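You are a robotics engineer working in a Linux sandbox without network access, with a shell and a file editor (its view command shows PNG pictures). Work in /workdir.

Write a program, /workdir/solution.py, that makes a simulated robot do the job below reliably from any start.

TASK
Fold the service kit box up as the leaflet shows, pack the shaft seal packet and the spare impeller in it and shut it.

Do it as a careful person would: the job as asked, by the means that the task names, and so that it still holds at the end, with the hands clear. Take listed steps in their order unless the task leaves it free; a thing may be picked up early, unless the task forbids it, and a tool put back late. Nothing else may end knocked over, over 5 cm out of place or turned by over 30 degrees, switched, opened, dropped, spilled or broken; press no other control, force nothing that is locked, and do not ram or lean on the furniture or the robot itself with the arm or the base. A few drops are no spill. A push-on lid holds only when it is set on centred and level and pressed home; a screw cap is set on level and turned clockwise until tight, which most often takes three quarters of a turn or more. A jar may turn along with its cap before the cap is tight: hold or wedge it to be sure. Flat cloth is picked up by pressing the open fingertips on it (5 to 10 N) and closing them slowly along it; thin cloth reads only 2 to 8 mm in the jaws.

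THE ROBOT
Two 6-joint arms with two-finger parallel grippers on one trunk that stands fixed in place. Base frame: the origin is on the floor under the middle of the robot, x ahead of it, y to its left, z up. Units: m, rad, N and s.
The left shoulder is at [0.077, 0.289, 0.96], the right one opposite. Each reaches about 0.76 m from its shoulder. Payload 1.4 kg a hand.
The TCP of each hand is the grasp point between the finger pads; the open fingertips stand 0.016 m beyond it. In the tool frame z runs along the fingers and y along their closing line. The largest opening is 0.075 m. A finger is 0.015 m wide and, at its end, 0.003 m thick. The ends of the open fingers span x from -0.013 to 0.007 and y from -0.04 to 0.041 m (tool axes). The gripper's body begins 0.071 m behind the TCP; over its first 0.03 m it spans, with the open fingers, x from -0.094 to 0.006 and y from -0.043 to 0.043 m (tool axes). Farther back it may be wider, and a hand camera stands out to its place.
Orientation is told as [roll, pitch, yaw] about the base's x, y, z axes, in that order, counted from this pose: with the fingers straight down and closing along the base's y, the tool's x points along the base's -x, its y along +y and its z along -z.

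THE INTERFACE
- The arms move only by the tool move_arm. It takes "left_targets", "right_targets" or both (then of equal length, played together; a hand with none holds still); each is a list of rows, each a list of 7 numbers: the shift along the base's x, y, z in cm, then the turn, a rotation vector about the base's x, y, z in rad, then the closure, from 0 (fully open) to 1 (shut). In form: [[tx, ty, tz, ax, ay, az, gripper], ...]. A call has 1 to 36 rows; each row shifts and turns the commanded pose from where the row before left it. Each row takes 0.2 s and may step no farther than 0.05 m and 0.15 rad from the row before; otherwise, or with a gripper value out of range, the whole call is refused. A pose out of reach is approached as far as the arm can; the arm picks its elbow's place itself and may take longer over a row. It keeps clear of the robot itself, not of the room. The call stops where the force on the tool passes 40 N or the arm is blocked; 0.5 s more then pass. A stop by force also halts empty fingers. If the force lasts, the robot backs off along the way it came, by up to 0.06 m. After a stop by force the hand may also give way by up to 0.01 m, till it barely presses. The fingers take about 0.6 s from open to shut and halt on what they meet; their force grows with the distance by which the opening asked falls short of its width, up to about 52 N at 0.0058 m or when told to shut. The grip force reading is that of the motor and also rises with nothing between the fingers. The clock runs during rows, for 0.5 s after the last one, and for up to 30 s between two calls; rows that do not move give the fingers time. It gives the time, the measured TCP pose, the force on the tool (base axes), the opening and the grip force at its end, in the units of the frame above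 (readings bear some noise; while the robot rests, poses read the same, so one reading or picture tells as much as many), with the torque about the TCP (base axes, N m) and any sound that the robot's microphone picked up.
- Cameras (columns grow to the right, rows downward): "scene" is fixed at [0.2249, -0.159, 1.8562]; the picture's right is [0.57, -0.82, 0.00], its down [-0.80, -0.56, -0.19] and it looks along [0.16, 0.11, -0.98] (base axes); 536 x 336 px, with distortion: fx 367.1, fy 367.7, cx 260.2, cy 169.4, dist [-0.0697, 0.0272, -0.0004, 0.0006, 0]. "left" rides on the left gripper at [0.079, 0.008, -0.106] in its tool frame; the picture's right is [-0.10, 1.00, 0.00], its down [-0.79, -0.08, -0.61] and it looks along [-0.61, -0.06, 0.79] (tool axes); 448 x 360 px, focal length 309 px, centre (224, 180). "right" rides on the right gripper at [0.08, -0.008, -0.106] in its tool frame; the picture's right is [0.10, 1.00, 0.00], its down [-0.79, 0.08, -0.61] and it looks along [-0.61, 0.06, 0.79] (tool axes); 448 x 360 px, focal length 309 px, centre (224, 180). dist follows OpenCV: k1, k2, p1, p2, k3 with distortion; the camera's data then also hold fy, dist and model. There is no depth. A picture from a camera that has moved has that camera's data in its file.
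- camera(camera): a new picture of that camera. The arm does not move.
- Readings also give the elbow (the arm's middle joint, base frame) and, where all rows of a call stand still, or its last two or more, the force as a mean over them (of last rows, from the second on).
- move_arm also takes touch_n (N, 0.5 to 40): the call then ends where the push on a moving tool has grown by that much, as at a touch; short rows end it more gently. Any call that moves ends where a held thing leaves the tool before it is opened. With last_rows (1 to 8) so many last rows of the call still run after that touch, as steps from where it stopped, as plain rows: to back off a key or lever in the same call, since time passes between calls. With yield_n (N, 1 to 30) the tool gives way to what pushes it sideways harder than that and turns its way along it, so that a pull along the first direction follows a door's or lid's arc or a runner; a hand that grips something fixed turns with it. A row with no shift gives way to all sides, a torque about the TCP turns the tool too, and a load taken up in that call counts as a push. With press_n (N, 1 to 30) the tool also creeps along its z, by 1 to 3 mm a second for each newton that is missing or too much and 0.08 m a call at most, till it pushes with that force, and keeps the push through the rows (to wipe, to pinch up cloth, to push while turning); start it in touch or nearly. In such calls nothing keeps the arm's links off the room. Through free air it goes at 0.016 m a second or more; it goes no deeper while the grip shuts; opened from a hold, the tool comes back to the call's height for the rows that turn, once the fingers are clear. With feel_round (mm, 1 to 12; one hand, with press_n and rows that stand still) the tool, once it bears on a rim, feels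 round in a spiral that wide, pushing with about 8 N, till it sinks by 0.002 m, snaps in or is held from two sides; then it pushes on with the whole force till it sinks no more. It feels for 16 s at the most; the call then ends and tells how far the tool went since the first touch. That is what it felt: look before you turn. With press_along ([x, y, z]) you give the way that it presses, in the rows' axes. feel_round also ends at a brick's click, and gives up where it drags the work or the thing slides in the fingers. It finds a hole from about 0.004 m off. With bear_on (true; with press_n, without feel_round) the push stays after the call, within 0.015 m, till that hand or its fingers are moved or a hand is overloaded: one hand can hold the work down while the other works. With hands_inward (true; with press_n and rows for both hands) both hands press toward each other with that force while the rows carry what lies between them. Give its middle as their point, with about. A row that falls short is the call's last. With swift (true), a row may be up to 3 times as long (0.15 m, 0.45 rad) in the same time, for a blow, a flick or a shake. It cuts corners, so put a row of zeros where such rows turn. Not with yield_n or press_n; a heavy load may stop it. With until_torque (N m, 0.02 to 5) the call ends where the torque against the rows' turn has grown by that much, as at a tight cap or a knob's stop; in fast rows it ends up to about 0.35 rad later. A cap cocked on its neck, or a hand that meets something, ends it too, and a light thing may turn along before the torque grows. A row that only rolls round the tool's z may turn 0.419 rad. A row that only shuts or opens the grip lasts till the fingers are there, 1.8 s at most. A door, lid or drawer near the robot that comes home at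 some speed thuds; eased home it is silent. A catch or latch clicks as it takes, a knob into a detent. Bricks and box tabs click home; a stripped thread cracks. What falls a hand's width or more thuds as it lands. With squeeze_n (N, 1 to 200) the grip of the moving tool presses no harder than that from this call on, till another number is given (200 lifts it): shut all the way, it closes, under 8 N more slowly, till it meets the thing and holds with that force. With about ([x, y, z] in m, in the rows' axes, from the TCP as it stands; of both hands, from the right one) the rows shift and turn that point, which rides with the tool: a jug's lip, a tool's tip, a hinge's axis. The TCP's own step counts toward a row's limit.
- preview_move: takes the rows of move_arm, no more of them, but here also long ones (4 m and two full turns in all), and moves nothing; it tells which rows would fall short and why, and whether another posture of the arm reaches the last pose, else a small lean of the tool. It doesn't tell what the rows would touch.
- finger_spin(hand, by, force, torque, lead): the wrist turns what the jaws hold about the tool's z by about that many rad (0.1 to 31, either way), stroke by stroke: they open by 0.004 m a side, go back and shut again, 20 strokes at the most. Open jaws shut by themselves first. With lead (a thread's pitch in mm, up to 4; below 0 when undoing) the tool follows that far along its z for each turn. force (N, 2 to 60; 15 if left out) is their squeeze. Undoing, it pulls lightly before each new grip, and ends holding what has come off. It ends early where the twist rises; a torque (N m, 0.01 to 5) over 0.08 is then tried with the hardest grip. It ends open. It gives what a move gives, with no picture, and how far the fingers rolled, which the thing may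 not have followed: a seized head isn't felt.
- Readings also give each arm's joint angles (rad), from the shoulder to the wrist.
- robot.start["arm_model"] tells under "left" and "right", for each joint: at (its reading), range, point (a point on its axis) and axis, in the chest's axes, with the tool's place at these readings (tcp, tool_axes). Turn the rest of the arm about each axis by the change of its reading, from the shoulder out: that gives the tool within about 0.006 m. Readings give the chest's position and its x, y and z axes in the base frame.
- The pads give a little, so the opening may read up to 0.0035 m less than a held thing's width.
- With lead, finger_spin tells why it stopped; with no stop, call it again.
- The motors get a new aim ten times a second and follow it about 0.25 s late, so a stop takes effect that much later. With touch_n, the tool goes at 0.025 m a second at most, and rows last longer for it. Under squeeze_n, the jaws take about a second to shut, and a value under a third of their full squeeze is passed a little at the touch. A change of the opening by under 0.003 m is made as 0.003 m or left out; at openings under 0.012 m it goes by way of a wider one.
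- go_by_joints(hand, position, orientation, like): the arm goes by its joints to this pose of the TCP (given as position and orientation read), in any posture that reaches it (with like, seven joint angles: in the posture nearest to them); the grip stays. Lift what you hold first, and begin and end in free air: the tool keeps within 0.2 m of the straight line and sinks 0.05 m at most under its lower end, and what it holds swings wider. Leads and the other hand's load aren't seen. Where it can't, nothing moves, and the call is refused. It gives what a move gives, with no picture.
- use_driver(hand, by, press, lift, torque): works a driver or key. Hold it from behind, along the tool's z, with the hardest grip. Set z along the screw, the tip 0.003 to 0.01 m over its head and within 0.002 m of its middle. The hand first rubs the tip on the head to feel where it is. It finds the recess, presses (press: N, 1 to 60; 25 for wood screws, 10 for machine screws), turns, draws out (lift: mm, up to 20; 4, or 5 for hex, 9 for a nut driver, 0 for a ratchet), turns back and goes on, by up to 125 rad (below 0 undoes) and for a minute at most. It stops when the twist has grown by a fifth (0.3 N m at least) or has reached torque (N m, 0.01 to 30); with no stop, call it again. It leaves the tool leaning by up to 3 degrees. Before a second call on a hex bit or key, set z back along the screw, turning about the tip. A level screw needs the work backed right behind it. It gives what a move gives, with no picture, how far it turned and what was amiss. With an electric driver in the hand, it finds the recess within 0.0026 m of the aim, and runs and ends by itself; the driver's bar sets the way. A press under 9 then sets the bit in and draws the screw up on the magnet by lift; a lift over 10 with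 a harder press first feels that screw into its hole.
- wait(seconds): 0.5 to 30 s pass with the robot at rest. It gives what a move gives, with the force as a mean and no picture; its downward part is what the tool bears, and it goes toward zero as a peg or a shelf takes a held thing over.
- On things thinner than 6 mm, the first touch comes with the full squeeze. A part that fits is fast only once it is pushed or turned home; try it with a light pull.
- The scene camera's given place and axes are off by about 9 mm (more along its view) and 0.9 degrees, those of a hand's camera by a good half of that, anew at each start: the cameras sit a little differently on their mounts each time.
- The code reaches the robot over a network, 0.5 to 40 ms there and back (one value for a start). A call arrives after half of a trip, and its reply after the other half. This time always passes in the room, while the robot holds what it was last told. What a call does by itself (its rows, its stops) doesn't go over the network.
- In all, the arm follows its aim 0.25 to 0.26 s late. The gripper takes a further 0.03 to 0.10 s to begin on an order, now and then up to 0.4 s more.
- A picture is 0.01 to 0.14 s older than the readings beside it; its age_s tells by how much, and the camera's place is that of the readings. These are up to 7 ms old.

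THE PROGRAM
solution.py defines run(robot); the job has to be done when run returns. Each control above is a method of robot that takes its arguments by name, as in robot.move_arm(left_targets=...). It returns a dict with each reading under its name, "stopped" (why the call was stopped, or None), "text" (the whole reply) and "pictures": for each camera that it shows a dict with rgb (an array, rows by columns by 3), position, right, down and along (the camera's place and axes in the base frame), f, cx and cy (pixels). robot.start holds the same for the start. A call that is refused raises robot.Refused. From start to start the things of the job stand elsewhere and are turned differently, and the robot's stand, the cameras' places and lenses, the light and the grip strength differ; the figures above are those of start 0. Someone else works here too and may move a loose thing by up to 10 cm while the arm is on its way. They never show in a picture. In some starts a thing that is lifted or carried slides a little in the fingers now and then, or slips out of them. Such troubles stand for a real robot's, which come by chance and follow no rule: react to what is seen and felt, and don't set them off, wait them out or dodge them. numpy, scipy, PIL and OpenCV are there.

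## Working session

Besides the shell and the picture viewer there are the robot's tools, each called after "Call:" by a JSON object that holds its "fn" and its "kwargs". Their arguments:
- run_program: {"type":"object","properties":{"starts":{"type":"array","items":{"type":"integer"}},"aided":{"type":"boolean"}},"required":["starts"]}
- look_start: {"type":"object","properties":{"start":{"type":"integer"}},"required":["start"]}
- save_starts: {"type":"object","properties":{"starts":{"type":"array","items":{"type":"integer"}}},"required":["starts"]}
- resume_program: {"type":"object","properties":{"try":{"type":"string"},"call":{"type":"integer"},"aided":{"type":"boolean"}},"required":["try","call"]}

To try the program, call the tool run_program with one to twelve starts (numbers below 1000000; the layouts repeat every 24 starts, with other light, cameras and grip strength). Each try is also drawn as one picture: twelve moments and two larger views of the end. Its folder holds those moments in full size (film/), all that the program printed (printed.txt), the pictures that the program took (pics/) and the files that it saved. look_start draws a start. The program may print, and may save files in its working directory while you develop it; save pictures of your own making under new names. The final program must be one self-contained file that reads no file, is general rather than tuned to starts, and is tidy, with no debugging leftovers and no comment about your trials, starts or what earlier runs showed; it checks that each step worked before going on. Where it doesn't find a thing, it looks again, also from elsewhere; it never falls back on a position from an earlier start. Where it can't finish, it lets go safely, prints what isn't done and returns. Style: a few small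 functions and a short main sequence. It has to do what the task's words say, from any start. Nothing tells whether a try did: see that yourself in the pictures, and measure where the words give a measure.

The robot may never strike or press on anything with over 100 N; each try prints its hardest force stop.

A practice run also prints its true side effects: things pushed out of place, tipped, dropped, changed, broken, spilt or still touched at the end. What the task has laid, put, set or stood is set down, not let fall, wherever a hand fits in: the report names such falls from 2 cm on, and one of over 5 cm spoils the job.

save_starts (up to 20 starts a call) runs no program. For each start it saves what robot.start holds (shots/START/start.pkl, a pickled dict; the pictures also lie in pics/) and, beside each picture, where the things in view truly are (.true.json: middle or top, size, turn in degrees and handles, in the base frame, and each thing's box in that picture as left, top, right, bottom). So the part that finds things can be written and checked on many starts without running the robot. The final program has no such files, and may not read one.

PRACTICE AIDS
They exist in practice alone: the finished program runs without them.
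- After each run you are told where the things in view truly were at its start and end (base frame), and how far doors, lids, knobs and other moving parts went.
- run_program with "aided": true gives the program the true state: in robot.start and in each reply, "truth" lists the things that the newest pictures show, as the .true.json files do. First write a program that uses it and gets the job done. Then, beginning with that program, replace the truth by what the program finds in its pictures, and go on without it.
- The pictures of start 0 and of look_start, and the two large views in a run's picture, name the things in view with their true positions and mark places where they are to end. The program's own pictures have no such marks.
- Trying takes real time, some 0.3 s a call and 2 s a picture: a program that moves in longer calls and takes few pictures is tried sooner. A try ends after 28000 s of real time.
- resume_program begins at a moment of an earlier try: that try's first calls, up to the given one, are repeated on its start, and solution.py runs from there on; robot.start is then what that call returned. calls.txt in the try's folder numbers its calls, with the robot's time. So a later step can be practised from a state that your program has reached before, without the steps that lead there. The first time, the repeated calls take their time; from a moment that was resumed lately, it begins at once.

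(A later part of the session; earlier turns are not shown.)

```bash
cd /workdir; cat dev/p1.py
```

```text
"""Fold the service kit box, pack the seal packet and the impeller in it, and shut it.

Lengths are in mm, angles in degrees (joint angles in rad), forces in N. The box frame has its origin on the
table under the middle of the base, X toward a side wall, Y toward the lid and Z up.
"""
import cv2
import numpy as np
from scipy.ndimage import gaussian_filter, map_coordinates
from scipy.spatial.transform import Rotation

DEG = np.pi / 180
X, Y, Z = np.eye(3)
HANDS = ("left", "right")
TABLE = 740.0


class Stuck(Exception):
    """A step cannot be completed."""


# ---------------------------------------------------------------- geometry

def vec(*v):
    return np.array(v, float)


def unit(v):
    return v / np.linalg.norm(v, axis=-1, keepdims=True)


def expm(v):
    return Rotation.from_rotvec(v).as_matrix()


def logm(R):
    return Rotation.from_matrix(R).as_rotvec()


def turn(axis, degrees):
    return expm(axis * degrees * DEG)


def heading(degrees):
    return vec(np.cos(degrees * DEG), np.sin(degrees * DEG), 0)


def upright(camera_side):
    """Tool axes with the fingers straight down and the camera toward the given heading."""
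    x = heading(camera_side)
    return np.stack([x, np.cross(-Z, x), -Z], 1)


class View:
    """A pinhole camera with its picture."""

    def __init__(self, picture, position=None, axes=None):
        self.rgb = picture["rgb"].astype(np.float32)
        self.position = 1000 * np.array(picture["position"]) if position is None else position
        self.axes = np.stack([picture[k] for k in ("right", "down", "along")], 1) if axes is None else axes
        self.focal = vec(picture["f"], picture.get("fy", picture["f"]))
        self.centre = vec(picture["cx"], picture["cy"])
        self.dist = picture.get("dist")

    def project(self, points):
        local = (points - self.position) @ self.axes
        xy = local[..., :2] / np.maximum(local[..., 2:], 1)
        if self.dist is not None:
            k1, k2, p1, p2, k3 = self.dist[:5]
            x, y = xy[..., 0], xy[..., 1]
            r2 = np.minimum(x * x + y * y, 2)
            radial = 1 + r2 * (k1 + r2 * (k2 + r2 * k3))
            xy = np.stack([x * radial + 2 * p1 * x * y + p2 * (r2 + 2 * x * x),
                           y * radial + 2 * p2 * x * y + p1 * (r2 + 2 * y * y)], -1)
        return xy * self.focal + self.centre


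def sample(image, uv, outside=0.0):
    return map_coordinates(image, [uv[..., 1], uv[..., 0]], order=1, cval=outside)


# ---------------------------------------------------------------- the blank

CARD = 3.0
SIDE, EAR, END, LID, FLAP, WING = 86.5, 73.2, 76.6, 129.7, 272.0, 82.0


def blank_panels():
    """name: (parent, point on the crease, folding axis, outline), all as the blank lies flat."""
    def both(half):
        return half + [(-x, y) for x, y in half[::-1]]

    panels = {
        "base": (None, (0, 0), X, both([(SIDE, -END), (SIDE, END)])),
        "front": ("base", (0, -END), -X, both([(88, -129.6), (88, -END)])),
        "top": ("front", (0, -129.6), -X, both([(86, -136.5), (86, -129.6)])),
        "inner": ("top", (0, -136.5), -X, both([(81.2, -185.8), (84.4, -136.5)])),
        "back": ("base", (0, END), X, both([(88, END), (88, LID)])),
        "lid": ("back", (0, LID), X, both([(WING, LID), (WING, FLAP)])),
        "flap": ("lid", (0, FLAP), X, both([(74, FLAP), (62, 316.7)])),
    }
    for m, tag in ((1, "+"), (-1, "-")):
        panels["side" + tag] = ("base", (m * SIDE, 0), -m * Y,
                                [(m * x, y) for x, y in ((SIDE, -EAR), (140, -EAR), (140, EAR), (SIDE, EAR))])
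        for n, end in ((-1, "front"), (1, "back")):
            outline = ((90, EAR), (138, EAR), (138, 112), (128, 132), (90, 132))
            panels[f"{end} ear{tag}"] = ("side" + tag, (0, n * EAR), n * X, [(m * x, n * y) for x, y in outline])
        outline = ((WING, 135.5), (92, 137.5), (103, 146), (116, 163.5), (127.5, 184), (127.5, 247), (WING, 265.5))
        panels["wing" + tag] = ("lid", (m * WING, 0), -m * Y, [(m * x, y) for x, y in outline])
    return panels


PANELS = blank_panels()
NAMES = list(PANELS)


def outline_sides(outline):
    """Start, end and outward normal of each side of a convex outline."""
    a = np.array(outline, float)
    b = np.roll(a, -1, 0)
    normal = unit((b - a)[:, ::-1] * [1, -1])
    return a, b, normal * np.sign(np.sum(normal * (a - a.mean(0)), 1))[:, None]


def blank_edges(spacing=4.0):
    """Points along the outlines: place, outward normal, panel, and the crease they lie on (0 for a cut edge)."""
    rows = []
    for i, (name, (_, _, _, outline)) in enumerate(PANELS.items()):
        for a, b, normal in zip(*outline_sides(outline)):
            crease = 0
            for j, (parent, point, axis, _) in enumerate(PANELS.values()):
                on_line = abs(normal @ axis[:2]) < 0.01 and abs(normal @ (a - point)) < 0.5
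                if j and on_line and (j == i or parent == name):
                    crease = j
            length = np.linalg.norm(b - a)
            for u in np.arange(3, length - 2, spacing):
                p = a + (b - a) * u / length
                tab = name == "inner" and normal[1] < -0.99 and 27 < abs(p[0]) < 68
                if not tab:
                    rows.append([*p, CARD / 2, *normal, 0, i, crease])
    rows = np.array(rows)
    return rows[:, :3], rows[:, 3:6], rows[:, 6].astype(int), rows[:, 7].astype(int)


EDGE_POINT, EDGE_NORMAL, EDGE_PANEL, EDGE_CREASE = blank_edges()
OUTLINES = [outline_sides(p[3]) for p in PANELS.values()]
MOVES = np.eye(len(NAMES), dtype=bool)
for _i, (_parent, *_) in enumerate(PANELS.values()):
    if _parent:
        MOVES[_i] |= MOVES[NAMES.index(_parent)]


def fold_up(origin, yaw, angles):
    """Rotation and shift of every panel, and point and axis of its crease, for the given crease angles."""
    rotations, shifts, points, axes = [], [], [], []
    for (parent, point, axis, _), angle in zip(PANELS.values(), angles):
        i = NAMES.index(parent) if parent else None
        R, t = (rotations[i], shifts[i]) if parent else (turn(Z, yaw), origin)
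        point = vec(*point, CARD / 2)
        points.append(R @ point + t)
        axes.append(R @ axis)
        rotations.append(R @ turn(axis, angle if parent else 0))
        shifts.append(points[-1] - rotations[-1] @ point)
    return tuple(map(np.array, (rotations, shifts, points, axes)))


def first_hit(eye, targets, rotations, shifts, skip):
    """How far along each ray (1 at its target) the nearest panel other than `skip` is met."""
    nearest = np.full(len(targets), np.inf)
    for i, (R, t, (corners, _, normals)) in enumerate(zip(rotations, shifts, OUTLINES)):
        start, ray = (eye - t) @ R, (targets - eye) @ R
        reach = (CARD / 2 - start[2]) / np.where(np.abs(ray[:, 2]) < 1e-6, 1e-6, ray[:, 2])
        at = start[:2] + reach[:, None] * ray[:, :2]
        inside = (at @ normals.T - np.sum(corners * normals, 1) < 1).all(1)
        nearest = np.where(inside & (reach > 0) & (skip != i), np.minimum(nearest, reach), nearest)
    return nearest


# ---------------------------------------------------------------- the arms

LINKS = np.array([[0, 0, 0], [20, 0, 0], [0, 0, 264], [-60, 0, 245], [0, 0, 74], [0, 0, 0]], float)
JOINT_AXES = np.array([Z, Y, Y, Y, X, Z])
WRIST_TO_TCP = vec(44, 0, 166.3)
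JOINT_LOW = vec(-2.58, -1.53, 0.3, -1.536, -1.53, -2.059)
JOINT_HIGH = vec(2.58, 2.05, 3.05, 1.536, 1.53, 2.059)
STIFFNESS = 1000 * vec(80, 80, 80, 10, 10, 10)
FRICTION = vec(0.003, 0.013, 0.009, 0.007, 0.0085, 0.007)
DROOP = vec(0, 0.003, -0.007, 0.003, 0, 0)
TIP = vec(0, 0, 16)
OPEN = 75.0


def chain(shoulder, joints):
    """TCP, tool axes, and the axis and a point of every joint, for any number of postures."""
    turns = expm((JOINT_AXES * joints[..., None]).reshape(-1, 3)).reshape(*joints.shape, 3, 3)
    R, p, axes, points = np.broadcast_to(np.eye(3), turns[..., 0, :, :].shape), shoulder, [], []
    for k in range(6):
        p = p + R @ LINKS[k]
        axes.append(R @ JOINT_AXES[k])
        points.append(p)
        R = R @ turns[..., k, :, :]
    return p + R @ WRIST_TO_TCP, R, np.stack(axes, -2), np.stack(points, -2)


def solve(shoulder, tcp, R):
    """Joint angles for any number of poses, and the margin (rad) that each keeps to the arm's limits."""
    wrist = tcp - R @ WRIST_TO_TCP - shoulder
    swing = np.arctan2(wrist[..., 1], wrist[..., 0])
    c, s = np.cos(swing)[..., None], np.sin(swing)[..., None]
    ahead, aside = c * R[..., 0, :] + s * R[..., 1, :], c * R[..., 1, :] - s * R[..., 0, :]
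    pitch = np.arctan2(ahead[..., 2], R[..., 2, 2]) % (2 * np.pi)
    out = np.hypot(wrist[..., 0], wrist[..., 1]) - LINKS[1, 0] - LINKS[4, 2] * np.sin(pitch)
    up = wrist[..., 2] - LINKS[4, 2] * np.cos(pitch)
    upper, fore = LINKS[2, 2], np.linalg.norm(LINKS[3])
    stretch = (out ** 2 + up ** 2 - upper ** 2 - fore ** 2) / (2 * upper * fore)
    bend = np.arccos(np.clip(stretch, -1, 1))
    lift = np.arctan2(out, up) - np.arctan2(fore * np.sin(bend), upper + fore * np.cos(bend))
    elbow = bend - np.arctan2(LINKS[3, 0], LINKS[3, 2])
    joints = np.stack([swing, lift, elbow, pitch - lift - elbow, -np.arcsin(np.clip(aside[..., 2], -1, 1)),
                       np.arctan2(aside[..., 0], aside[..., 1])], -1)
    margin = np.minimum(joints - JOINT_LOW, JOINT_HIGH - joints).min(-1)
    return joints, np.minimum(margin, 2 * (0.98 - stretch))


def gravity_load(shoulder, joints):
    """The weight's torque on each joint, scaled to about one."""
    tcp, R, axes, points = chain(shoulder, joints)
    masses = ((1.0, points[1:3].mean(0), 2), (1.0, points[2:4].mean(0), 3), (0.85, points[4], 4),
              (0.7, tcp + R @ vec(-40, 0, -110), 6))
    torque = sum((np.arange(6) < n) * np.sum(np.cross(at - points, -9.81 * kg * Z) * axes, 1) for kg, at, n in masses)
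    return torque / vec(1000, 6000, 3000, 1000, 1000, 1000)


class Arm:
    """One arm: its readings, its calibration, and the rows that bring a point of the hand to a goal."""

    # joint offsets, sag of four joints, camera shift and camera turn
    SPREAD = np.r_[[1.3 * DEG] * 3, [2 * DEG] * 3, [0.5 * DEG] * 4, [5.0] * 3, [0.5 * DEG] * 3]
    USUAL = np.r_[[0] * 6, vec(0.5, 0.2, 1.0, 1.0) * DEG, [0] * 6]

    def __init__(self, name, start, calibration):
        self.name, self.cal = name, calibration
        self.shoulder = 1000 * np.array(start["chest position"]) + vec(60, 300 if name == "left" else -300, 0)
        self.read(start)
        tcp, R = chain(self.shoulder, self.joints)[:2]
        view = View(start["pictures"][name])
        self.mount = (view.position - tcp) @ R, R.T @ view.axes
        self.point, self.width = TIP, self.opening
        self.fingers = None
        self.rest()

    def read(self, reply):
        R = Rotation.from_euler("xyz", reply[self.name + "_orientation"]).as_matrix() @ upright(180)
        self.joints = solve(self.shoulder, 1000 * np.array(reply[self.name + "_position"]), R)[0]
        self.opening = 1000 * reply[self.name + "_gripper_width"]

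    def rest(self):
        """Take the measured posture as the commanded one."""
        self.aim, self.sent = self.joints, self.joints
        self.sliding, self.force = np.zeros(6), np.zeros(3)

    def slack(self, joints):
        return self.cal[:6] + np.r_[0, self.cal[6:10], 0] * gravity_load(self.shoulder, joints)

    def pose(self, joints=None):
        """Where the chosen point of the hand truly is, and the tool axes."""
        joints = self.joints if joints is None else joints
        tcp, R = chain(self.shoulder, joints + self.slack(joints))[:2]
        return tcp + R @ self.point, R

    def camera(self):
        """Place and axes of the hand camera, and how both change with the calibration."""
        tcp, R, axes, points = chain(self.shoulder, self.joints + self.slack(self.joints))
        position = tcp + R @ (self.mount[0] + self.cal[10:13])
        twists = np.c_[np.cross(axes, position - points), axes]
        sag = (twists * gravity_load(self.shoulder, self.joints)[:, None])[1:5]
        change = np.r_[twists, sag, np.kron(np.eye(2), R.T)]
        return position, R @ expm(self.cal[13:16]) @ self.mount[1], change.T

    def push(self):
        """The force that the hand exerts, from how far the joints are held back."""
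        tcp, R, axes, points = chain(self.shoulder, self.joints)
        lever = np.cross(axes, tcp + R @ self.point - points) / (STIFFNESS * FRICTION)[:, None]
        lag = (self.sent - self.joints - DROOP) / FRICTION - 0.7 * self.sliding
        return np.linalg.lstsq(lever, lag, rcond=None)[0]

    def row(self, p, R, force, width):
        """One row toward a true pose, led by what friction and the wanted force will hold the joints back."""
        joints, margin = solve(self.shoulder, p - R @ self.point, R)
        if margin < -0.25:
            raise Stuck(f"a pose is out of the {self.name} arm's reach")
        _, _, axes, points = chain(self.shoulder, joints)
        aim = joints - self.slack(joints)
        self.sliding = np.clip(self.sliding + (aim - self.aim) / 0.004, -1, 1)
        lead = np.cross(axes, p - points) @ force / STIFFNESS + FRICTION * self.sliding + DROOP
        sent = np.clip(aim + lead, JOINT_LOW + 0.01, JOINT_HIGH - 0.01)
        (p0, R0), (p1, R1) = chain(self.shoulder, self.sent)[:2], chain(self.shoulder, sent)[:2]
        self.aim, self.sent, self.force, self.width = aim, sent, force, width
        return [*map(float, (p1 - p0) / 10), *map(float, logm(R1 @ R0.T)), float(np.clip(1 - width / OPEN, 0, 1))]


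def finger_hull(side, opening):
    """Corners of one finger in the tool frame."""
    corners = [(6, 0, 16), (-6, 0, 16), (6, 3, 16), (-6, 3, 16), (7, 0, -65), (7, 32, -42), (7, 32, -65),
               (-70, 0, -42), (-70, 32, -42)]
    return np.array(corners, float) * [1, side, 1] + side * opening / 2 * Y


def hand_hulls(arm):
    """Convex pieces that cover the hand and the forearm, in the base frame."""
    tcp, R, _, points = chain(arm.shoulder, arm.joints + arm.slack(arm.joints))
    cube = np.array([[x, y, z] for x in (-1, 1) for y in (-1, 1) for z in (-1, 1)], float)
    hulls = [tcp + finger_hull(side, arm.opening) @ R.T for side in (1, -1)]
    hulls.append(tcp + (vec(-44, 0, -115) + cube * [52, 58, 55]) @ R.T)
    hulls.append(tcp + (vec(50, 0, -125) + cube * [60, 25, 25]) @ R.T)
    return hulls + [np.r_[a + 40 * cube, b + 40 * cube] for a, b in zip(points[1:4], points[2:5])]


def covered(view, hulls, margin):
    """The pixels that convex pieces hide, widened by a margin."""
    mask = np.zeros(view.rgb.shape[:2], np.uint8)
    for hull in hulls:
        hull = np.concatenate([hull, (hull[:, None] + hull[None]).reshape(-1, 3) / 2])
        hull = hull[(hull - view.position) @ view.axes[:, 2] > 15]
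        if len(hull):
            cv2.fillConvexPoly(mask, cv2.convexHull(view.project(hull).astype(np.int32)), 1)
    return cv2.dilate(mask, cv2.getStructuringElement(cv2.MORPH_ELLIPSE, (2 * margin + 1,) * 2)) > 0


# ---------------------------------------------------------------- what is known of the box and the arms

class Belief:
    """A Kalman estimate of the box's place, its crease angles and both arms' calibration, fed by pictures."""

    PLACE, ANGLES = slice(0, 4), slice(4, 4 + len(NAMES))
    CAL = {"left": slice(ANGLES.stop, ANGLES.stop + 16), "right": slice(ANGLES.stop + 16, ANGLES.stop + 32)}

    def __init__(self, start):
        self.x = np.r_[0, 0, TABLE, 0, np.zeros(len(NAMES)), Arm.USUAL, Arm.USUAL]
        self.cov = np.diag(np.r_[15, 15, 3, 3, np.full(len(NAMES), 0.05), Arm.SPREAD, Arm.SPREAD] ** 2)
        self.arms = {name: Arm(name, start, self.x[self.CAL[name]]) for name in HANDS}

    @property
    def origin(self):
        return self.x[:3].copy()

    @property
    def axes(self):
        return turn(Z, self.x[3])

    @property
    def angles(self):
        return self.x[self.ANGLES]

    def place_box(self, place, yaw):
        """Adopt a rough place."""
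        self.x[:2], self.x[3] = place[:2], yaw
        self.loosen(6, 2)

    def angle(self, name):
        return self.x[self.ANGLES][NAMES.index(name)]

    def expect(self, name, angle, spread):
        """Replace what is known of a crease."""
        i = self.ANGLES.start + NAMES.index(name)
        self.x[i], self.cov[i], self.cov[:, i] = angle, 0, 0
        self.cov[i, i] = spread ** 2

    def loosen(self, shift, twist):
        """Allow for the box having slid."""
        self.cov[self.PLACE, self.PLACE] += np.diag(vec(shift, shift, 0, twist) ** 2)

    def folded(self):
        return fold_up(self.origin, self.x[3], self.x[self.ANGLES])

    def hand_view(self, name, picture, jitter=np.zeros(6)):
        position, axes, _ = self.arms[name].camera()
        return View(picture, position + jitter[:3], expm(jitter[3:]) @ axes)

    def motion_in(self, view, name, points):
        """How the pixels of fixed points move with the state and with the camera's own jitter."""
        pixel = np.stack([view.project(points + 0.01 * e) - view.project(points) for e in np.eye(3)], -1) / 0.01
        jitter = -np.concatenate([pixel, np.cross((points - view.position)[:, None], pixel)], -1)
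        state = np.zeros((len(points), 2, len(self.x)))
        state[..., self.CAL[name]] = jitter @ self.arms[name].camera()[2]
        return pixel, np.concatenate([state, jitter], -1)

    def see_fingertips(self, name, pictures):
        """Fix the camera's mount by the tips of the open fingers, which stay dark in every picture."""
        arm = self.arms[name]
        brightest = np.max([gaussian_filter(p["rgb"].mean(2), 0.6) for p in pictures], 0)
        tips = np.array([[5.5, side * 39.5, 16] for side in (1, -1)])

        def pixels(cal):
            return View(pictures[0], arm.mount[0] + cal[10:13], expm(cal[13:16]) @ arm.mount[1]).project(tips).ravel()

        found = []
        for u, v in pixels(np.zeros(16)).reshape(2, 2).astype(int):
            patch = brightest[v - 55:v + 75, u - 55:u + 55]
            level = (np.percentile(patch, 3) + np.percentile(patch[:15], 50)) / 2
            labels = cv2.connectedComponents((patch < level).astype(np.uint8))[1]
            finger = np.isin(labels, labels[-1][labels[-1] > 0])
            top = np.flatnonzero(finger.sum(1) >= 2)
            if not len(top) or top[0] < 3:
                return False
            rows = slice(top[0] - 1, top[0] + 3)
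            column = np.nonzero(finger[rows])[1].mean()
            profile = sample(patch, np.c_[np.full(50, column), top[0] - 3 + np.arange(50) / 10])
            found += [u - 55 + column, v - 55 + top[0] - 3 + np.argmax(profile < level) / 10]
        for _ in range(1):
            H = np.zeros((4, len(self.x)))
            H[:, self.CAL[name]] = np.stack([pixels(arm.cal + 1e-4 * e) - pixels(arm.cal) for e in np.eye(16)], 1) / 1e-4
            gain = self.cov @ H.T @ np.linalg.inv(H @ self.cov @ H.T + 0.5 ** 2 * np.eye(4))
            self.x += gain @ (found - pixels(arm.cal))
            self.cov -= gain @ H @ self.cov
        return True

    def visible_edges(self, view, hidden):
        """Outline points that this camera sees, their image normals, and whether card lies behind them."""
        rotations, shifts, _, _ = self.folded()
        R = rotations[EDGE_PANEL]
        points = np.einsum("nij,nj->ni", R, EDGE_POINT) + shifts[EDGE_PANEL]
        outward, face = np.einsum("nij,nj->ni", R, EDGE_NORMAL), R[:, :, 2]
        facing = np.sum(unit(view.position - points) * face, 1)
        points += (np.sign(facing) * CARD / 2)[:, None] * face
        uv = view.project(points)
        normal = unit((view.project(points + 0.1 * np.cross(outward, face)) - uv)[:, ::-1] * [1, -1] + 1e-9)
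        normal *= np.sign(np.sum((view.project(points + 0.1 * outward) - uv) * normal, 1))[:, None]
        seen = (EDGE_CREASE == 0) & (np.abs(facing) > 0.2) & ((points - view.position) @ view.axes[:, 2] > 40)
        seen &= sample(hidden, uv, 1) < 0.5
        seen &= first_hit(view.position, points, rotations, shifts, EDGE_PANEL) > 0.99
        on_card = np.isfinite(first_hit(view.position, points + 5 * outward, rotations, shifts, EDGE_PANEL))
        return points[seen], uv[seen], normal[seen], EDGE_PANEL[seen], on_card[seen]

    def see_box(self, name, picture):
        """Fit the box's outline to a hand camera's picture. Returns the share of the outline that agrees."""
        n = len(self.x)
        drift = np.zeros(n)
        drift[self.CAL[name]][:6] = 0.04 * DEG
        prior = np.r_[self.x, np.zeros(6)]
        information = np.linalg.inv(np.pad(self.cov + np.diag(drift ** 2), (0, 6))
                                    + np.diag(np.r_[np.zeros(n), [0.6] * 3, [0.12 * DEG] * 3] ** 2))
        state, cov = prior.copy(), np.linalg.inv(information)
        view = self.hand_view(name, picture)
        own = self.arms[name]
        other = self.arms[HANDS[name == "left"]]
        hidden = covered(view, hand_hulls(own)[:3], 8) | covered(view, hand_hulls(other), 8)
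        hidden = hidden.astype(np.float32)
        brown = gaussian_filter(view.rgb[..., 0] - view.rgb[..., 2], 0.8)
        for shrink in (1, 0.8, 0.6, 0.4, 0.25, 0.15, 0.08, 0.04, 0.02):
            view = self.hand_view(name, picture, state[n:])
            points, uv, normal, panel, on_card = (a for a in self.visible_edges(view, hidden))
            points, uv, normal, panel = (a[~on_card] for a in (points, uv, normal, panel))
            if len(points) < 10:
                break
            pixel, H = self.motion_in(view, name, points)
            _, _, creases, axes = self.folded()
            H[..., :3] = pixel
            H[..., 3] = np.einsum("nij,nj->ni", pixel, np.cross(Z, points - self.origin)) * DEG
            swing = np.cross(axes, points[:, None] - creases) * MOVES[panel][..., None] * DEG
            H[..., self.ANGLES][..., 1:] = np.einsum("nij,nkj->nik", pixel, swing[:, 1:])
            H = np.einsum("ni,nik->nk", normal, H)
            reach = np.clip(3 * shrink * np.sqrt(np.sum(H @ cov * H, 1)), 3, 60)
            offset, strength = nearest_edge(brown, hidden, uv, normal, reach)
            found = strength > 0.2 * np.percentile(brown, 95)
            step = np.zeros(n + 6)
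            for k in range(10):
                scale = np.maximum(0.7, reach * (1 if k < 2 else 0.2))
                weight = found / (1 + ((offset - H @ step) / scale) ** 2) ** 2 / (reach / 2) ** 2
                total = information + (H.T * weight) @ H
                step = np.linalg.solve(total, (H.T * weight) @ offset - information @ (state - prior))
            state += step
            self.x[:] = state[:n]
        else:
            agree = found & (np.abs(offset - H @ step) < 1.5)
            self.last_fit = view, uv, agree
            if agree.mean() > 0.4:
                self.cov = np.linalg.inv(total)[:n, :n]
                return agree.mean()
        self.x[:] = prior[:n]
        return 0.0


def nearest_edge(image, hidden, uv, normal, reach):
    """Offset and size of the clearest drop in the image along each normal, near ones preferred."""
    steps = np.arange(-reach.max() - 2, reach.max() + 2.1, 0.5)
    line = uv[:, None] + normal[:, None] * steps[:, None]
    values, blocked = sample(image, line), sample(hidden, line, 1) > 0
    drop = np.where(blocked[:, :-6] | blocked[:, 6:], 0, values[:, :-6] - values[:, 6:])
    steps = steps[3:-3]
    away = np.abs(steps) / reach[:, None]
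    best = np.clip(np.where(away <= 1, drop * (1 - 0.4 * away), -1).argmax(1), 1, len(steps) - 2)
    before, peak, after = (drop[np.arange(len(uv)), best + k] for k in (-1, 0, 1))
    fine = np.clip(0.5 * (before - after) / np.minimum(before - 2 * peak + after, -1e-6), -1, 1)
    return steps[best] + 0.5 * fine, peak
```

```bash
cd /workdir; cat dev/p2.py dev/p1b.py
```

```text
from p1b import *
import re


# ---------------------------------------------------------------- moving

class Rig:
    """The robot: moves are queued for each hand, in the box frame, and then played together."""
    adrift = set()
    tone = {}

    def __init__(self, robot):
        self.robot = robot
        self.belief = Belief(robot.start)
        self.arms = self.belief.arms
        self.rows = {name: [] for name in HANDS}
        self.origin, self.axes = np.zeros(3), np.eye(3)

    def use_box_frame(self):
        self.origin, self.axes = self.belief.origin, self.belief.axes

    def at(self, name, commanded=False):
        """Place and axes of the hand's working point in the box frame."""
        arm = self.arms[name]
        p, R = arm.pose(arm.aim if commanded else None)
        return (p - self.origin) @ self.axes, self.axes.T @ R

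    def push(self, name):
        return self.arms[name].push() @ self.axes

    def to(self, name, p=None, R=None, force=None, width=None, speed=60, spin=30):
        """Queue a straight move of the working point; what is left out stays as it is."""
        arm = self.arms[name]
        p0, R0 = self.at(name, commanded=True)
        force0, width0 = arm.force @ self.axes, arm.width
        shift = np.zeros(3) if p is None else p - p0
        rotation = np.zeros(3) if R is None else logm(R @ R0.T)
        more = np.zeros(3) if force is None else force - force0
        seconds = np.linalg.norm([shift / speed, rotation / (spin * DEG), more / 15], axis=1).max()
        count = max(1, int(np.ceil(seconds / 0.2)))
        for u in np.arange(1, count + 1) / count:
            self.rows[name].append(arm.row(
                self.origin + self.axes @ (p0 + u * shift), self.axes @ expm(u * rotation) @ R0,
                self.axes @ (force0 + u * more), width0 if width is None else width0 + u * (width - width0)))

    def stay(self, name, count=1):
        closure = float(np.clip(1 - self.arms[name].width / OPEN, 0, 1))
        self.rows[name] += [[0.0] * 6 + [closure]] * count

    def jaws(self, name, width):
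        """Queue a row that only works the jaws, which lasts till they are there."""
        self.stay(name)
        self.arms[name].width = width
        self.stay(name, 2)

    def travel(self, name, p, R, width=None):
        """Queue a move through free air, joint by joint, that does not sink below both of its ends."""
        arm = self.arms[name]
        start = arm.aim + arm.slack(arm.aim)
        goal = solve(arm.shoulder, self.origin + self.axes @ (p - R @ arm.point), self.axes @ R)[0]
        share = np.linspace(0, 1, 25)
        poses = [chain(arm.shoulder, start + u * (goal - start))[:2] for u in share]
        length = sum(max(np.linalg.norm(b[0] - a[0]) / 36, np.linalg.norm(logm(b[1] @ a[1].T)) / 0.11)
                     for a, b in zip(poses, poses[1:]))
        count = int(length * 1.15) + 1
        for u in np.arange(1, count + 1) / count:
            tcp, axes = chain(arm.shoulder, start + u * (goal - start))[:2]
            self.rows[name].append(arm.row(tcp + axes @ arm.point, axes, np.zeros(3),
                                           arm.width if width is None else width))

    def play(self, **options):
        """Send what is queued."""
        count = max(map(len, self.rows.values()))
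        for name in HANDS:
            if self.rows[name]:
                self.stay(name, count - len(self.rows[name]))
        rows, self.rows = {n: r for n, r in self.rows.items() if r}, {name: [] for name in HANDS}
        for i in range(0, count, 36):
            reply = self.note(self.robot.move_arm(**{n + "_targets": r[i:i + 36] for n, r in rows.items()}, **options))
            if reply["stopped"]:
                for name in rows:
                    self.arms[name].rest()
                raise Stuck("a move was cut short: " + reply["stopped"])
            for metres, radians in re.findall(r"short by ([\d.]+) m and ([\d.]+) rad", reply["text"]):
                self.adrift.update(rows)
                if float(metres) > 0.02 or float(radians) > 0.06:
                    raise Stuck("a move fell short")

    def resync(self, name):
        """In free air, make the commanded pose a known one again."""
        arm = self.arms[name]
        tcp, R = chain(arm.shoulder, arm.joints)[:2]
        orientation = Rotation.from_matrix(R @ upright(180).T).as_euler("xyz")
        arm.rest()
        self.note(self.robot.go_by_joints(hand=name, position=list(tcp / 1000), orientation=list(orientation)))
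        self.adrift.discard(name)

    def note(self, reply):
        for name, arm in self.arms.items():
            if name + "_position" in reply:
                arm.read(reply)
        self.grip = {name: reply.get(name + "_grasp_force", 0) for name in HANDS}
        return reply

    def picture(self, camera):
        return self.note(self.robot.camera(camera=camera))["pictures"][camera]

    def look(self, name):
        """Refresh the belief from this hand's camera."""
        picture, belief = self.picture(name), self.belief
        share = belief.see_box(name, picture)
        if share < 0.75:
            overview = Overview(belief.hand_view(name, picture), self.arms.values(), self.tone.get(name))
            place, yaw, agrees = overview.find_box(belief.origin, belief.x[3] + np.arange(-30, 31, 2), belief.angles)
            if agrees > 0.7 and np.linalg.norm(place - belief.origin) < 130:
                belief.place_box(place, yaw)
                share = belief.see_box(name, picture)
        self.use_box_frame()
        return share

    def joints_for(self, name, p, R):
        """Joint angles and reach margin for poses of the fingertips in the box frame."""
        return solve(self.arms[name].shoulder, self.origin + (p - R @ TIP) @ self.axes.T, self.axes @ R)


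def leaning(toward, degrees):
    """The turn that makes fingers that point down point toward a heading."""
    return turn(np.cross(heading(toward), Z), degrees)


def calibrate(rig, name):
    """Look at the flat blank from several postures to learn where this arm and its camera truly are."""
    axes = np.array([leaning(toward, lean) @ upright(side) for lean in (10, 28)
                     for toward in range(0, 360, 45) for side in range(0, 360, 30)])
    places = 110 * Z - 40 * axes[:, :, 2] * [1, 1, 0]
    joints, margin = rig.joints_for(name, places, axes)
    usable = np.flatnonzero((margin > 0.12) & (np.abs(joints[:, 5]) < 1.4))
    wrists = joints[usable, 3:] * [1, 1, 0.5]
    chosen = [np.linalg.norm(wrists - wrists.mean(0), axis=1).argmin()]
    while len(chosen) < 5:
        chosen.append(np.linalg.norm(wrists[:, None] - wrists[chosen], axis=2).min(1).argmax())
    pictures = []
    for i in sorted(usable[chosen], key=lambda i: joints[i, 5]):
        rig.travel(name, places[i], axes[i], width=OPEN)
        rig.stay(name)
        rig.play()
        pictures.append(rig.picture(name))
        print(name, rig.belief.see_box(name, pictures[-1]))
    rig.belief.see_fingertips(name, pictures)
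    rig.use_box_frame()
from p1 import *


# ---------------------------------------------------------------- the table seen from above

CELL = 4.0
GRID = np.stack([*np.meshgrid(np.arange(0, 1000, CELL), np.arange(-600, 720, CELL), indexing="ij"),
                 np.full((250, 330), TABLE)], -1)


def cells(points):
    """Column and row in the grid."""
    return ((points[..., :2] - GRID[0, 0, :2]) / CELL)[..., ::-1]


def disc(radius):
    return cv2.getStructuringElement(cv2.MORPH_ELLIPSE, (2 * int(radius) + 1,) * 2)


def grown(mask, radius):
    return cv2.dilate(mask.astype(np.uint8), disc(radius)) > 0


def blobs(mask, smallest_radius):
    """The connected parts of a mask, largest first, without what is thin."""
    count, labels, stats, _ = cv2.connectedComponentsWithStats(
        cv2.morphologyEx(mask.astype(np.uint8), cv2.MORPH_OPEN, disc(smallest_radius)))
    return [labels == 1 + i for i in np.argsort(-stats[1:, cv2.CC_STAT_AREA])[:12]]


def filled(mask):
    """The convex hull of a mask."""
    hull = np.zeros(mask.shape, np.uint8)
    if mask.any():
        cv2.fillConvexPoly(hull, cv2.convexHull(cv2.findNonZero(mask.astype(np.uint8))), 1)
    return hull > 0


def distance_to(mask):
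    return CELL * cv2.distanceTransform((~mask).astype(np.uint8), cv2.DIST_L2, 5)


def tones(view):
    """Warmth (red over blue) and lightness of every pixel, as logarithms."""
    level = np.log(gaussian_filter(view.rgb, (0.7, 0.7, 0)) + 4)
    return level[..., 0] - level[..., 2], level.mean(2)


def table_tone(warmth, lightness):
    """Warmth and lightness of the table, which is the coolest large and bright area."""
    bright = lightness > np.percentile(lightness, 90) - 0.6
    counts, edges = np.histogram(warmth[bright], np.arange(-0.6, 1, 0.01))
    counts = gaussian_filter(counts.astype(float), 1.5)
    peaks = (counts >= np.roll(counts, 1)) & (counts >= np.roll(counts, -1)) & (counts > 0.3 * counts.max())
    tone = edges[peaks.argmax()] + 0.005
    return tone, np.median(lightness[bright & (np.abs(warmth - tone) < 0.03)])


def silhouette(eye, origin, yaw, angles):
    """The grid cells that the box hides from a camera."""
    mask = np.zeros(GRID.shape[:2], np.uint8)
    for R, t, (corners, _, _) in zip(*fold_up(origin, yaw, angles)[:2], OUTLINES):
        ray = np.c_[corners, np.full(len(corners), CARD)] @ R.T + t - eye
        spots = cells(eye + ray * (TABLE - eye[2]) / np.minimum(ray[:, 2:], -1))
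        cv2.fillConvexPoly(mask, np.round(16 * spots).astype(np.int32), 1, shift=4)
    return mask > 0


class Overview:
    """A picture laid out on the table's plane."""

    def __init__(self, view, arms, tone=None):
        self.eye = view.position
        uv = view.project(GRID)
        hidden = covered(view, [hull for arm in arms for hull in hand_hulls(arm)], 4)
        self.seen = (sample(hidden.astype(np.float32), uv, 1) < 0.5) & ((GRID - self.eye) @ view.axes[:, 2] > 30)
        warmth, lightness = (sample(image, uv) for image in tones(view))
        ahead = self.seen & (GRID[..., 0] > 300) & (GRID[..., 0] < 750) & (np.abs(GRID[..., 1]) < 400)
        self.tone = tone or table_tone(warmth[ahead], lightness[ahead])
        self.warmth, self.lightness = warmth - self.tone[0], lightness - self.tone[1]

    def find_box(self, origin, yaws, angles):
        """The place and yaw at which the box's silhouette covers the most card, and how much of it agrees."""
        card = (np.clip((self.warmth - 0.33) / 0.1, -1, 1) * self.seen * (self.lightness > -1.2)).astype(np.float32)
        card[self.seen & (self.lightness <= -1.2)] = -0.3
        column, row = np.round(cells(origin)).astype(int)
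        origin, best = GRID[row, column], (-np.inf,)
        for yaw in yaws:
            shape = silhouette(self.eye, origin, yaw, angles)
            kernel = 2 * shape.astype(np.float32) - grown(shape, 4)
            rows, columns = np.nonzero(kernel)
            top, left = min(rows.min(), row), min(columns.min(), column)
            response = cv2.filter2D(card, -1, kernel[top:rows.max() + 1, left:columns.max() + 1],
                                    anchor=(int(column - left), int(row - top)), borderType=cv2.BORDER_CONSTANT)
            at = np.unravel_index(response.argmax(), response.shape)
            best = max(best, (response[at], yaw, at))
        place = GRID[best[2]]
        shape = silhouette(self.eye, place, best[1], angles) & self.seen
        return place, best[1], np.sum(card[shape] > 0) / max(shape.sum(), 800)

    def find_furniture(self, box):
        """The table's top and the standing leaflet, given the cells that the box hides."""
        lit = self.seen & (self.lightness > -0.6)
        bare = blobs(lit & (np.abs(self.warmth) < 0.06) | box, 3)
        cream = blobs(lit & (self.warmth > 0.08) & ~grown(box, 5) & filled(bare[0] | (GRID[..., 0] > 600)), 3)
        return filled(bare[0] & ~box), filled(cream[0]) if cream and cream[0].sum() > 600 else np.zeros_like(box)

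    def find_items(self, allowed):
        """The middles of the blue packet and of the brass impeller, where they are seen."""
        found = {}
        for name, mask, area, height in (("packet", self.warmth < -0.1, 70 * 50, 18),
                                         ("impeller", self.warmth > 0.07, np.pi * 27 ** 2, 16)):
            mask = cv2.morphologyEx((mask & self.seen & allowed).astype(np.uint8), cv2.MORPH_CLOSE, disc(2))
            parts = [b for b in blobs(mask, 3) if 0.4 < b.sum() * CELL ** 2 / area < 3]
            if parts:
                part = min(parts, key=lambda b: abs(np.log(b.sum() * CELL ** 2 / area / 1.3)) + 2 - 2 * b.sum() / filled(b).sum())
                ray = GRID[part].mean(0) - self.eye
                found[name] = (self.eye + ray * (1 + height / 2 / ray[2])) * [1, 1, 0] + TABLE * Z
        return found
```

```bash
cd /workdir; sed -n 1,290p dev/p3.py
```

```text
from p2 import *
from collections import namedtuple
from itertools import product
from scipy.spatial.distance import cdist
HOLD = 18

# ---------------------------------------------------------------- choosing postures

# balls that cover an open hand, from its TCP: fingers, body, wrist, camera; then two for the forearm
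BALLS = np.array([[0, 38, 6], [0, -38, 6], [-28, 38, -50], [-28, -38, -50], [-44, 0, -100], [-44, 0, -166],
                  [85, 0, -120], [25, 0, -110]], float)
RADII = vec(10, 10, 42, 42, 62, 70, 30, 28, 68, 55)
READY = {"left": vec(300, 330, 930), "right": vec(300, -330, 930)}


def other(name):
    return HANDS[name == "left"]


def rate(rig, name, tips, axes, force, opening=OPEN):
    """How well an arm follows each path (1 is comfortable, below 0 impossible), and where its balls pass.

    The robot's own guards watch the commanded posture, which a press leads far beyond the true one: both count.
    """
    shoulder = rig.arms[name].shoulder
    joints, margin = rig.joints_for(name, tips, axes)
    tcp, R, joint_axes, points = chain(shoulder, joints)
    lever = np.cross(joint_axes, (tcp + R @ TIP)[..., None, :] - points)
    lag = np.sum(lever * (force @ rig.axes.T)[..., None, :], -1) / STIFFNESS
    margin = np.min([margin, 0.03 + np.minimum(joints + lag - JOINT_LOW, JOINT_HIGH - joints - lag).min(-1),
                     5 * (0.25 - np.abs(lag).max(-1))], 0)
    joints = np.concatenate([joints, joints + lag], -2)
    tcp, R, _, points = chain(shoulder, joints)
    spread = np.tile(np.broadcast_to(opening / OPEN, len(force)), 2)[:, None, None] * Y + X + Z
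    balls = np.concatenate([tcp[..., None, :] + spread * BALLS @ R.swapaxes(-1, -2), points[..., 3:4, :],
                            0.6 * points[..., 3:4, :] + 0.4 * points[..., 2:3, :]], -2)
    x, z = balls[..., :8, 0], balls[..., :8, 2]
    trunk = np.hypot(np.maximum(x - 140, 0), np.maximum(np.abs(z - 843) - 53, 0)) - np.clip(RADII[:8], 30, 58)
    camera = z[..., :margin.shape[-1], 6].min(-1) - TABLE - 45
    worst = np.min([margin.min(-1) / 0.15, trunk.min((-1, -2)) / 20, camera / 20], 0)
    return np.minimum(worst, 1) - 0.1 * np.abs(joints[..., 5]).max(-1), balls


def clearance(points, tips, axes, opening):
    """Distance from a hand in each pose to the nearest of the points."""
    local = np.einsum("...ki,...ij->...kj", points - tips[..., None, :], axes)
    x, y, back = local[..., 0], np.abs(local[..., 1]) - opening / 2, -local[..., 2]
    fingers = np.max([-back, x - 7, (-x - 6 - 1.1 * back) / 1.5, -x - 96, (y - 3 - 0.5 * back) / 1.1, y - 58], 0)
    return np.minimum(fingers, np.linalg.norm(local + TIP - BALLS[6], axis=-1) - 35).min(-1)


def postures(leans, step):
    """Tool axes with the fingers leaning in all directions and the camera on all sides, and their lean."""
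    choices = list(product(leans, range(0, 360, step), range(0, 360, step)))
    return np.array([leaning(toward, lean) @ upright(side) for lean, toward, side in choices]), np.array(choices)[:, 0]


def level_postures(leans, step):
    """Tool axes with both fingertips at one height, and their lean."""
    choices = list(product(leans, range(0, 360, step)))
    return np.array([leaning(side, lean) @ upright(side) for lean, side in choices]), np.abs(choices)[:, 0]


PUSH_AXES, PUSH_LEAN = postures((8, 18, 28, 38), 30)


def panel_frame(rig, name, **angles):
    """Rotation and shift of a panel in the box frame, with some creases set to other angles."""
    values = [angles.get(n, rig.belief.angle(n)) for n in NAMES]
    rotations, shifts = fold_up(np.zeros(3), 0, values)[:2]
    return (rotations, shifts) if name is None else (rotations[NAMES.index(name)], shifts[NAMES.index(name)])


def raised_card(rig, *states):
    """Outline points of the card that stand above the table, now and in the states to come."""
    points = []
    for angles in ({},) + states:
        rotations, shifts = panel_frame(rig, None, **angles)
        points.append((np.einsum("nij,nj->ni", rotations[EDGE_PANEL], EDGE_POINT) + shifts[EDGE_PANEL])[::3])
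    points = np.concatenate(points)
    return np.r_[points[points[:, 2] > 12], [-1000 * Z]]


class Holds:
    """Ways for one hand to keep the box still: fingertip places, tool axes, costs, and the force it presses with."""

    def __init__(self, tips, axes, cost, press):
        self.tips, self.axes, self.cost, self.press = tips, axes, cost, press


def pins(rig, places, *states):
    """Both fingertips of the open hand press the card down."""
    axes, lean = level_postures(range(-30, 31, 10), 15)
    tips, axes, lean = np.repeat(places, len(axes), 0), np.tile(axes, (len(places), 1, 1)), np.tile(lean, len(places))
    room = clearance(raised_card(rig, *states), tips, axes, OPEN)
    return Holds(tips + 6 * np.abs(axes[:, 2, :1]) * Z, axes, lean / 150 + np.maximum(1.5 - room / 6, 0), HOLD)


def grips(rig):
    """The jaws take a raised side wall from above."""
    choices = list(product((1, -1), (-45, -25, -5, 15, 35, 50), (90, 270), (-20, -10, 0, 10, 20, 30)))
    tips = np.array([vec(m * SIDE, y, 26) for m, y, _, _ in choices])
    axes = np.array([leaning(side, -lean) @ upright(side) for _, _, side, lean in choices])
    card = raised_card(rig)
    room = clearance(card[np.abs(card[:, 0]) < SIDE - 8], tips, axes, OPEN)
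    return Holds(tips, axes, np.array([abs(lean) / 150 for *_, lean in choices]) + np.maximum(2 - room / 5, 0), 0)


def best_of(scores, places, count):
    """The highest scores in each neighbourhood of places."""
    group = np.unique(np.round(places / 20), axis=0, return_inverse=True)[1].ravel()
    order = np.argsort(-scores)
    return np.concatenate([order[group[order] == g][:count] for g in range(group.max() + 1)])


def share_out(rig, tips, axes, force, opening, cost, holds):
    """Pick the working hand and one of its paths, and the other hand's hold."""
    best = (-np.inf,)
    for name in HANDS:
        work, a = rate(rig, name, tips, axes, force, opening)
        hold, b = rate(rig, other(name), holds.tips[:, None] + [0 * Z, 70 * Z], np.stack([holds.axes] * 2, 1),
                       np.array([-holds.press * Z, 0 * Z]))
        work, hold = work - cost, hold - holds.cost
        shortlist = best_of(hold, holds.tips, 30)
        for i in sorted(best_of(work, tips[:, 1], 20), key=lambda i: -work[i]):
            twist = np.abs(np.cross(tips[i] - holds.tips[shortlist, None], force)[..., 2]).max(-1) * (holds.press > 0)
            total = work[i] + hold[shortlist] - np.maximum(twist - 250, 0) / 100
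            j, total = shortlist[total > best[0]], total[total > best[0]]
            if len(j):
                gap = cdist(b[j, ::2].reshape(-1, 3), a[i].reshape(-1, 3)).reshape(len(j), 2, len(RADII), -1, len(RADII))
                gap = (gap.min((1, 3)) - RADII - RADII[:, None]).min((1, 2))
                total += np.minimum(gap / 12 - 2.5, 0)
                k = total.argmax()
                best = max(best, (total[k], name, i, j[k], (work[i], hold[j[k]], gap[k])))
    return best


# ---------------------------------------------------------------- holding and moving the box

def withdraw(rig, *names):
    """Let go, lift the hands off and take them to their own sides."""
    for name in names:
        arm = rig.arms[name]
        if arm.width == 0:
            arm.width = 40
            rig.stay(name, 4)
            rig.play()
        rig.to(name, force=np.zeros(3))
        arm.point = TIP
        p = rig.at(name, commanded=True)[0]
        rig.to(name, p + max(0, 90 - p[2]) * Z, speed=100)
        rig.travel(name, (READY[name] - rig.origin) @ rig.axes, rig.axes.T @ leaning(0, 15) @ upright(180), width=OPEN)
        rig.play()
        if name in rig.adrift:
            rig.resync(name)


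def approach(rig, name, tip, axes):
    rig.arms[name].point = TIP
    rig.travel(name, tip, axes, width=OPEN)
    rig.stay(name)
    rig.play()
    return rig.look(name)


def take_hold(rig, name, holds, j):
    place = holds.tips[j]
    seen = approach(rig, name, place + 80 * Z, holds.axes[j])
    if holds.press:
        rig.to(name, place + 14 * Z, speed=100)
        rig.to(name, place, speed=25)
        rig.to(name, force=-holds.press * Z)
    else:
        rig.to(name, place, speed=100)
        rig.stay(name)
        rig.to(name, width=25, speed=30)
        rig.stay(name, 2)
        rig.arms[name].width = 0
        rig.stay(name, 6)
    rig.play(squeeze_n=25)
    rig.debug(f"hold {seen:.2f}", name)


def slide_box(rig, centre, yaw, holds):
    """Take hold of the box and slide it over the table to another place."""
    shift, twist = (vec(*centre, rig.origin[2]) - rig.origin) @ rig.axes, yaw - rig.belief.x[3]
    stages = [(0, 70), (0, 0), (0.5, 0), (1, 0), (1, 70)]
    tips = np.stack([holds.tips @ turn(Z, u * twist).T + u * shift + up * Z for u, up in stages], 1)
    axes = np.stack([turn(Z, u * twist) @ holds.axes for u, _ in stages], 1)
    force = np.array([-holds.press * Z * (up == 0) for _, up in stages])
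    scores = {name: rate(rig, name, tips, axes, force)[0] - holds.cost for name in HANDS}
    name = max(HANDS, key=lambda n: scores[n].max())
    j = scores[name].argmax()
    print("slide", name, scores[name][j], holds.tips[j])
    take_hold(rig, name, holds, j)
    p0, R0 = rig.at(name)
    count = int(max(np.linalg.norm(tips[j, 3] - tips[j, 1]) / 10, abs(twist) / 3)) + 1
    drag = 0.33 * holds.press * unit(tips[j, 3] - tips[j, 1] + 1e-6)
    for u in np.arange(1, count + 1) / count:
        T = turn(Z, u * twist)
        rig.to(name, T @ holds.tips[j] + u * shift + 2 * Z * (holds.press == 0), T @ holds.axes[j], force=drag - holds.press * Z)
    rig.to(name, force=-holds.press * Z)
    rig.play()
    rig.debug("slid", name)
    p1, R1 = rig.at(name)
    turned = logm(R1 @ R0.T)[2] / DEG
    rig.belief.x[:2] += (rig.axes @ (p1 - turn(Z, turned) @ p0))[:2]
    rig.belief.x[3] += turned
    rig.belief.loosen(8, 4)
    rig.use_box_frame()
    rig.arms[name].width = max(rig.arms[name].width, 40)
    rig.stay(name, 4)
    rig.play()
    rig.to(name, force=np.zeros(3))
    rig.to(name, rig.at(name, commanded=True)[0] + 90 * Z, speed=100)
    rig.stay(name)
    rig.play()
    print("look", round(rig.look(name), 2))
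    withdraw(rig, name)


DRAG_PLACES = np.array([[x, y, CARD] for x in (-60, 0, 60) for y in (-160, -105, -50, 0, 50, 105, 160, 240)]
                       + [[x, y, CARD] for x in (-112, 112) for y in (-50, 0, 50)])


def drag_blank(rig, centre, yaw, press=9):
    """Slide and turn the flat blank under the fingertips of both hands."""
    shift, twist = (vec(*centre, rig.origin[2]) - rig.origin) @ rig.axes, yaw - rig.belief.x[3]

    def moved(places, u):
        return places @ turn(Z, u * twist).T + u * shift

    stages = [(0, 70), (0, 0), (0.5, 0), (1, 0), (1, 70)]
    axes, lean = postures((5, 15, 25), 45)
    tips = np.stack([moved(DRAG_PLACES, u) + up * Z for u, up in stages], 1)
    force = np.array([-press * Z * (up == 0) for _, up in stages])
    scores, balls, picks = [], [], []
    for name in HANDS:
        score, passed = rate(rig, name, np.repeat(tips[:, None], len(axes), 1),
                             np.broadcast_to(axes[:, None], (len(tips), len(axes), 5, 3, 3)), force, 0)
        picks.append((score - lean / 100).argmax(1))
        scores.append((score - lean / 100).max(1))
        balls.append(passed[np.arange(len(tips)), picks[-1]])
    gap = (np.linalg.norm(balls[0][:, None, :, :, None] - balls[1][:, :, None], axis=-1) - RADII - RADII[:, None]).min((2, 3, 4))
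    total = (scores[0][:, None] + scores[1] + np.minimum(gap / 12 - 3, 0)
             + np.minimum(cdist(DRAG_PLACES, DRAG_PLACES) / 300, 1))
    pair = np.unravel_index(total.argmax(), total.shape)
    print("drag", total[pair], DRAG_PLACES[list(pair)].ravel(), gap[pair])
    places = dict(zip(HANDS, DRAG_PLACES[list(pair)]))
    for name, i, pick in zip(HANDS, pair, picks):
        approach(rig, name, places[name] + 70 * Z, axes[pick[i]])
    for name, place in places.items():
        rig.to(name, place + 14 * Z, width=1)
        rig.to(name, place, speed=25)
        rig.to(name, force=-press * Z)
    rig.play()
    before = np.array([rig.at(name)[0] for name in HANDS])
    count = int(max(np.linalg.norm(moved(p, 1) - p) for p in before) / 10) + 1
    for u in np.arange(1, count + 1) / count:
        for name, place in zip(HANDS, before):
            drag = 0.35 * press * unit(moved(place, u + 0.01) - moved(place, u) + 1e-9)
            rig.to(name, moved(place, u), force=drag - press * Z, speed=200)
    for name in HANDS:
        rig.stay(name, 2)
    rig.play()
    after = np.array([rig.at(name)[0] for name in HANDS])
    rig.debug(f"dragged {(after - moved(before, 1)).ravel()}")
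    for name in HANDS:
        rig.to(name, force=-press * Z)
        rig.to(name, force=np.zeros(3))
        rig.to(name, rig.at(name, commanded=True)[0] + 70 * Z, speed=100)
        rig.to(name, width=OPEN)
        rig.stay(name, 4)
    rig.play()
    turned = np.angle(complex(*(after[0] - after[1])[:2]) / complex(*(before[0] - before[1])[:2]), deg=True)
    rig.belief.place_box(rig.origin + rig.axes @ (after - before @ turn(Z, turned).T).mean(0), rig.belief.x[3] + turned)
    print("looks", [round(rig.look(name), 2) for name in HANDS])
    withdraw(rig, *HANDS)


# ---------------------------------------------------------------- folding

# where a point of the hand is to be, the tool axes, the jaws' opening, that point, the way it pushes, and its force
Station = namedtuple("Station", "place axes opening point normal force")


def team_up(rig, choices, route, cost, holds):
    """Hold the box with one hand and bring the other over the start of the best route. Returns hand and choice."""
    def above(station):
        return station._replace(place=station.place * [1, 1, 0] + max(80, station.place[2] + 40) * Z, opening=OPEN, force=0 * Z)
```

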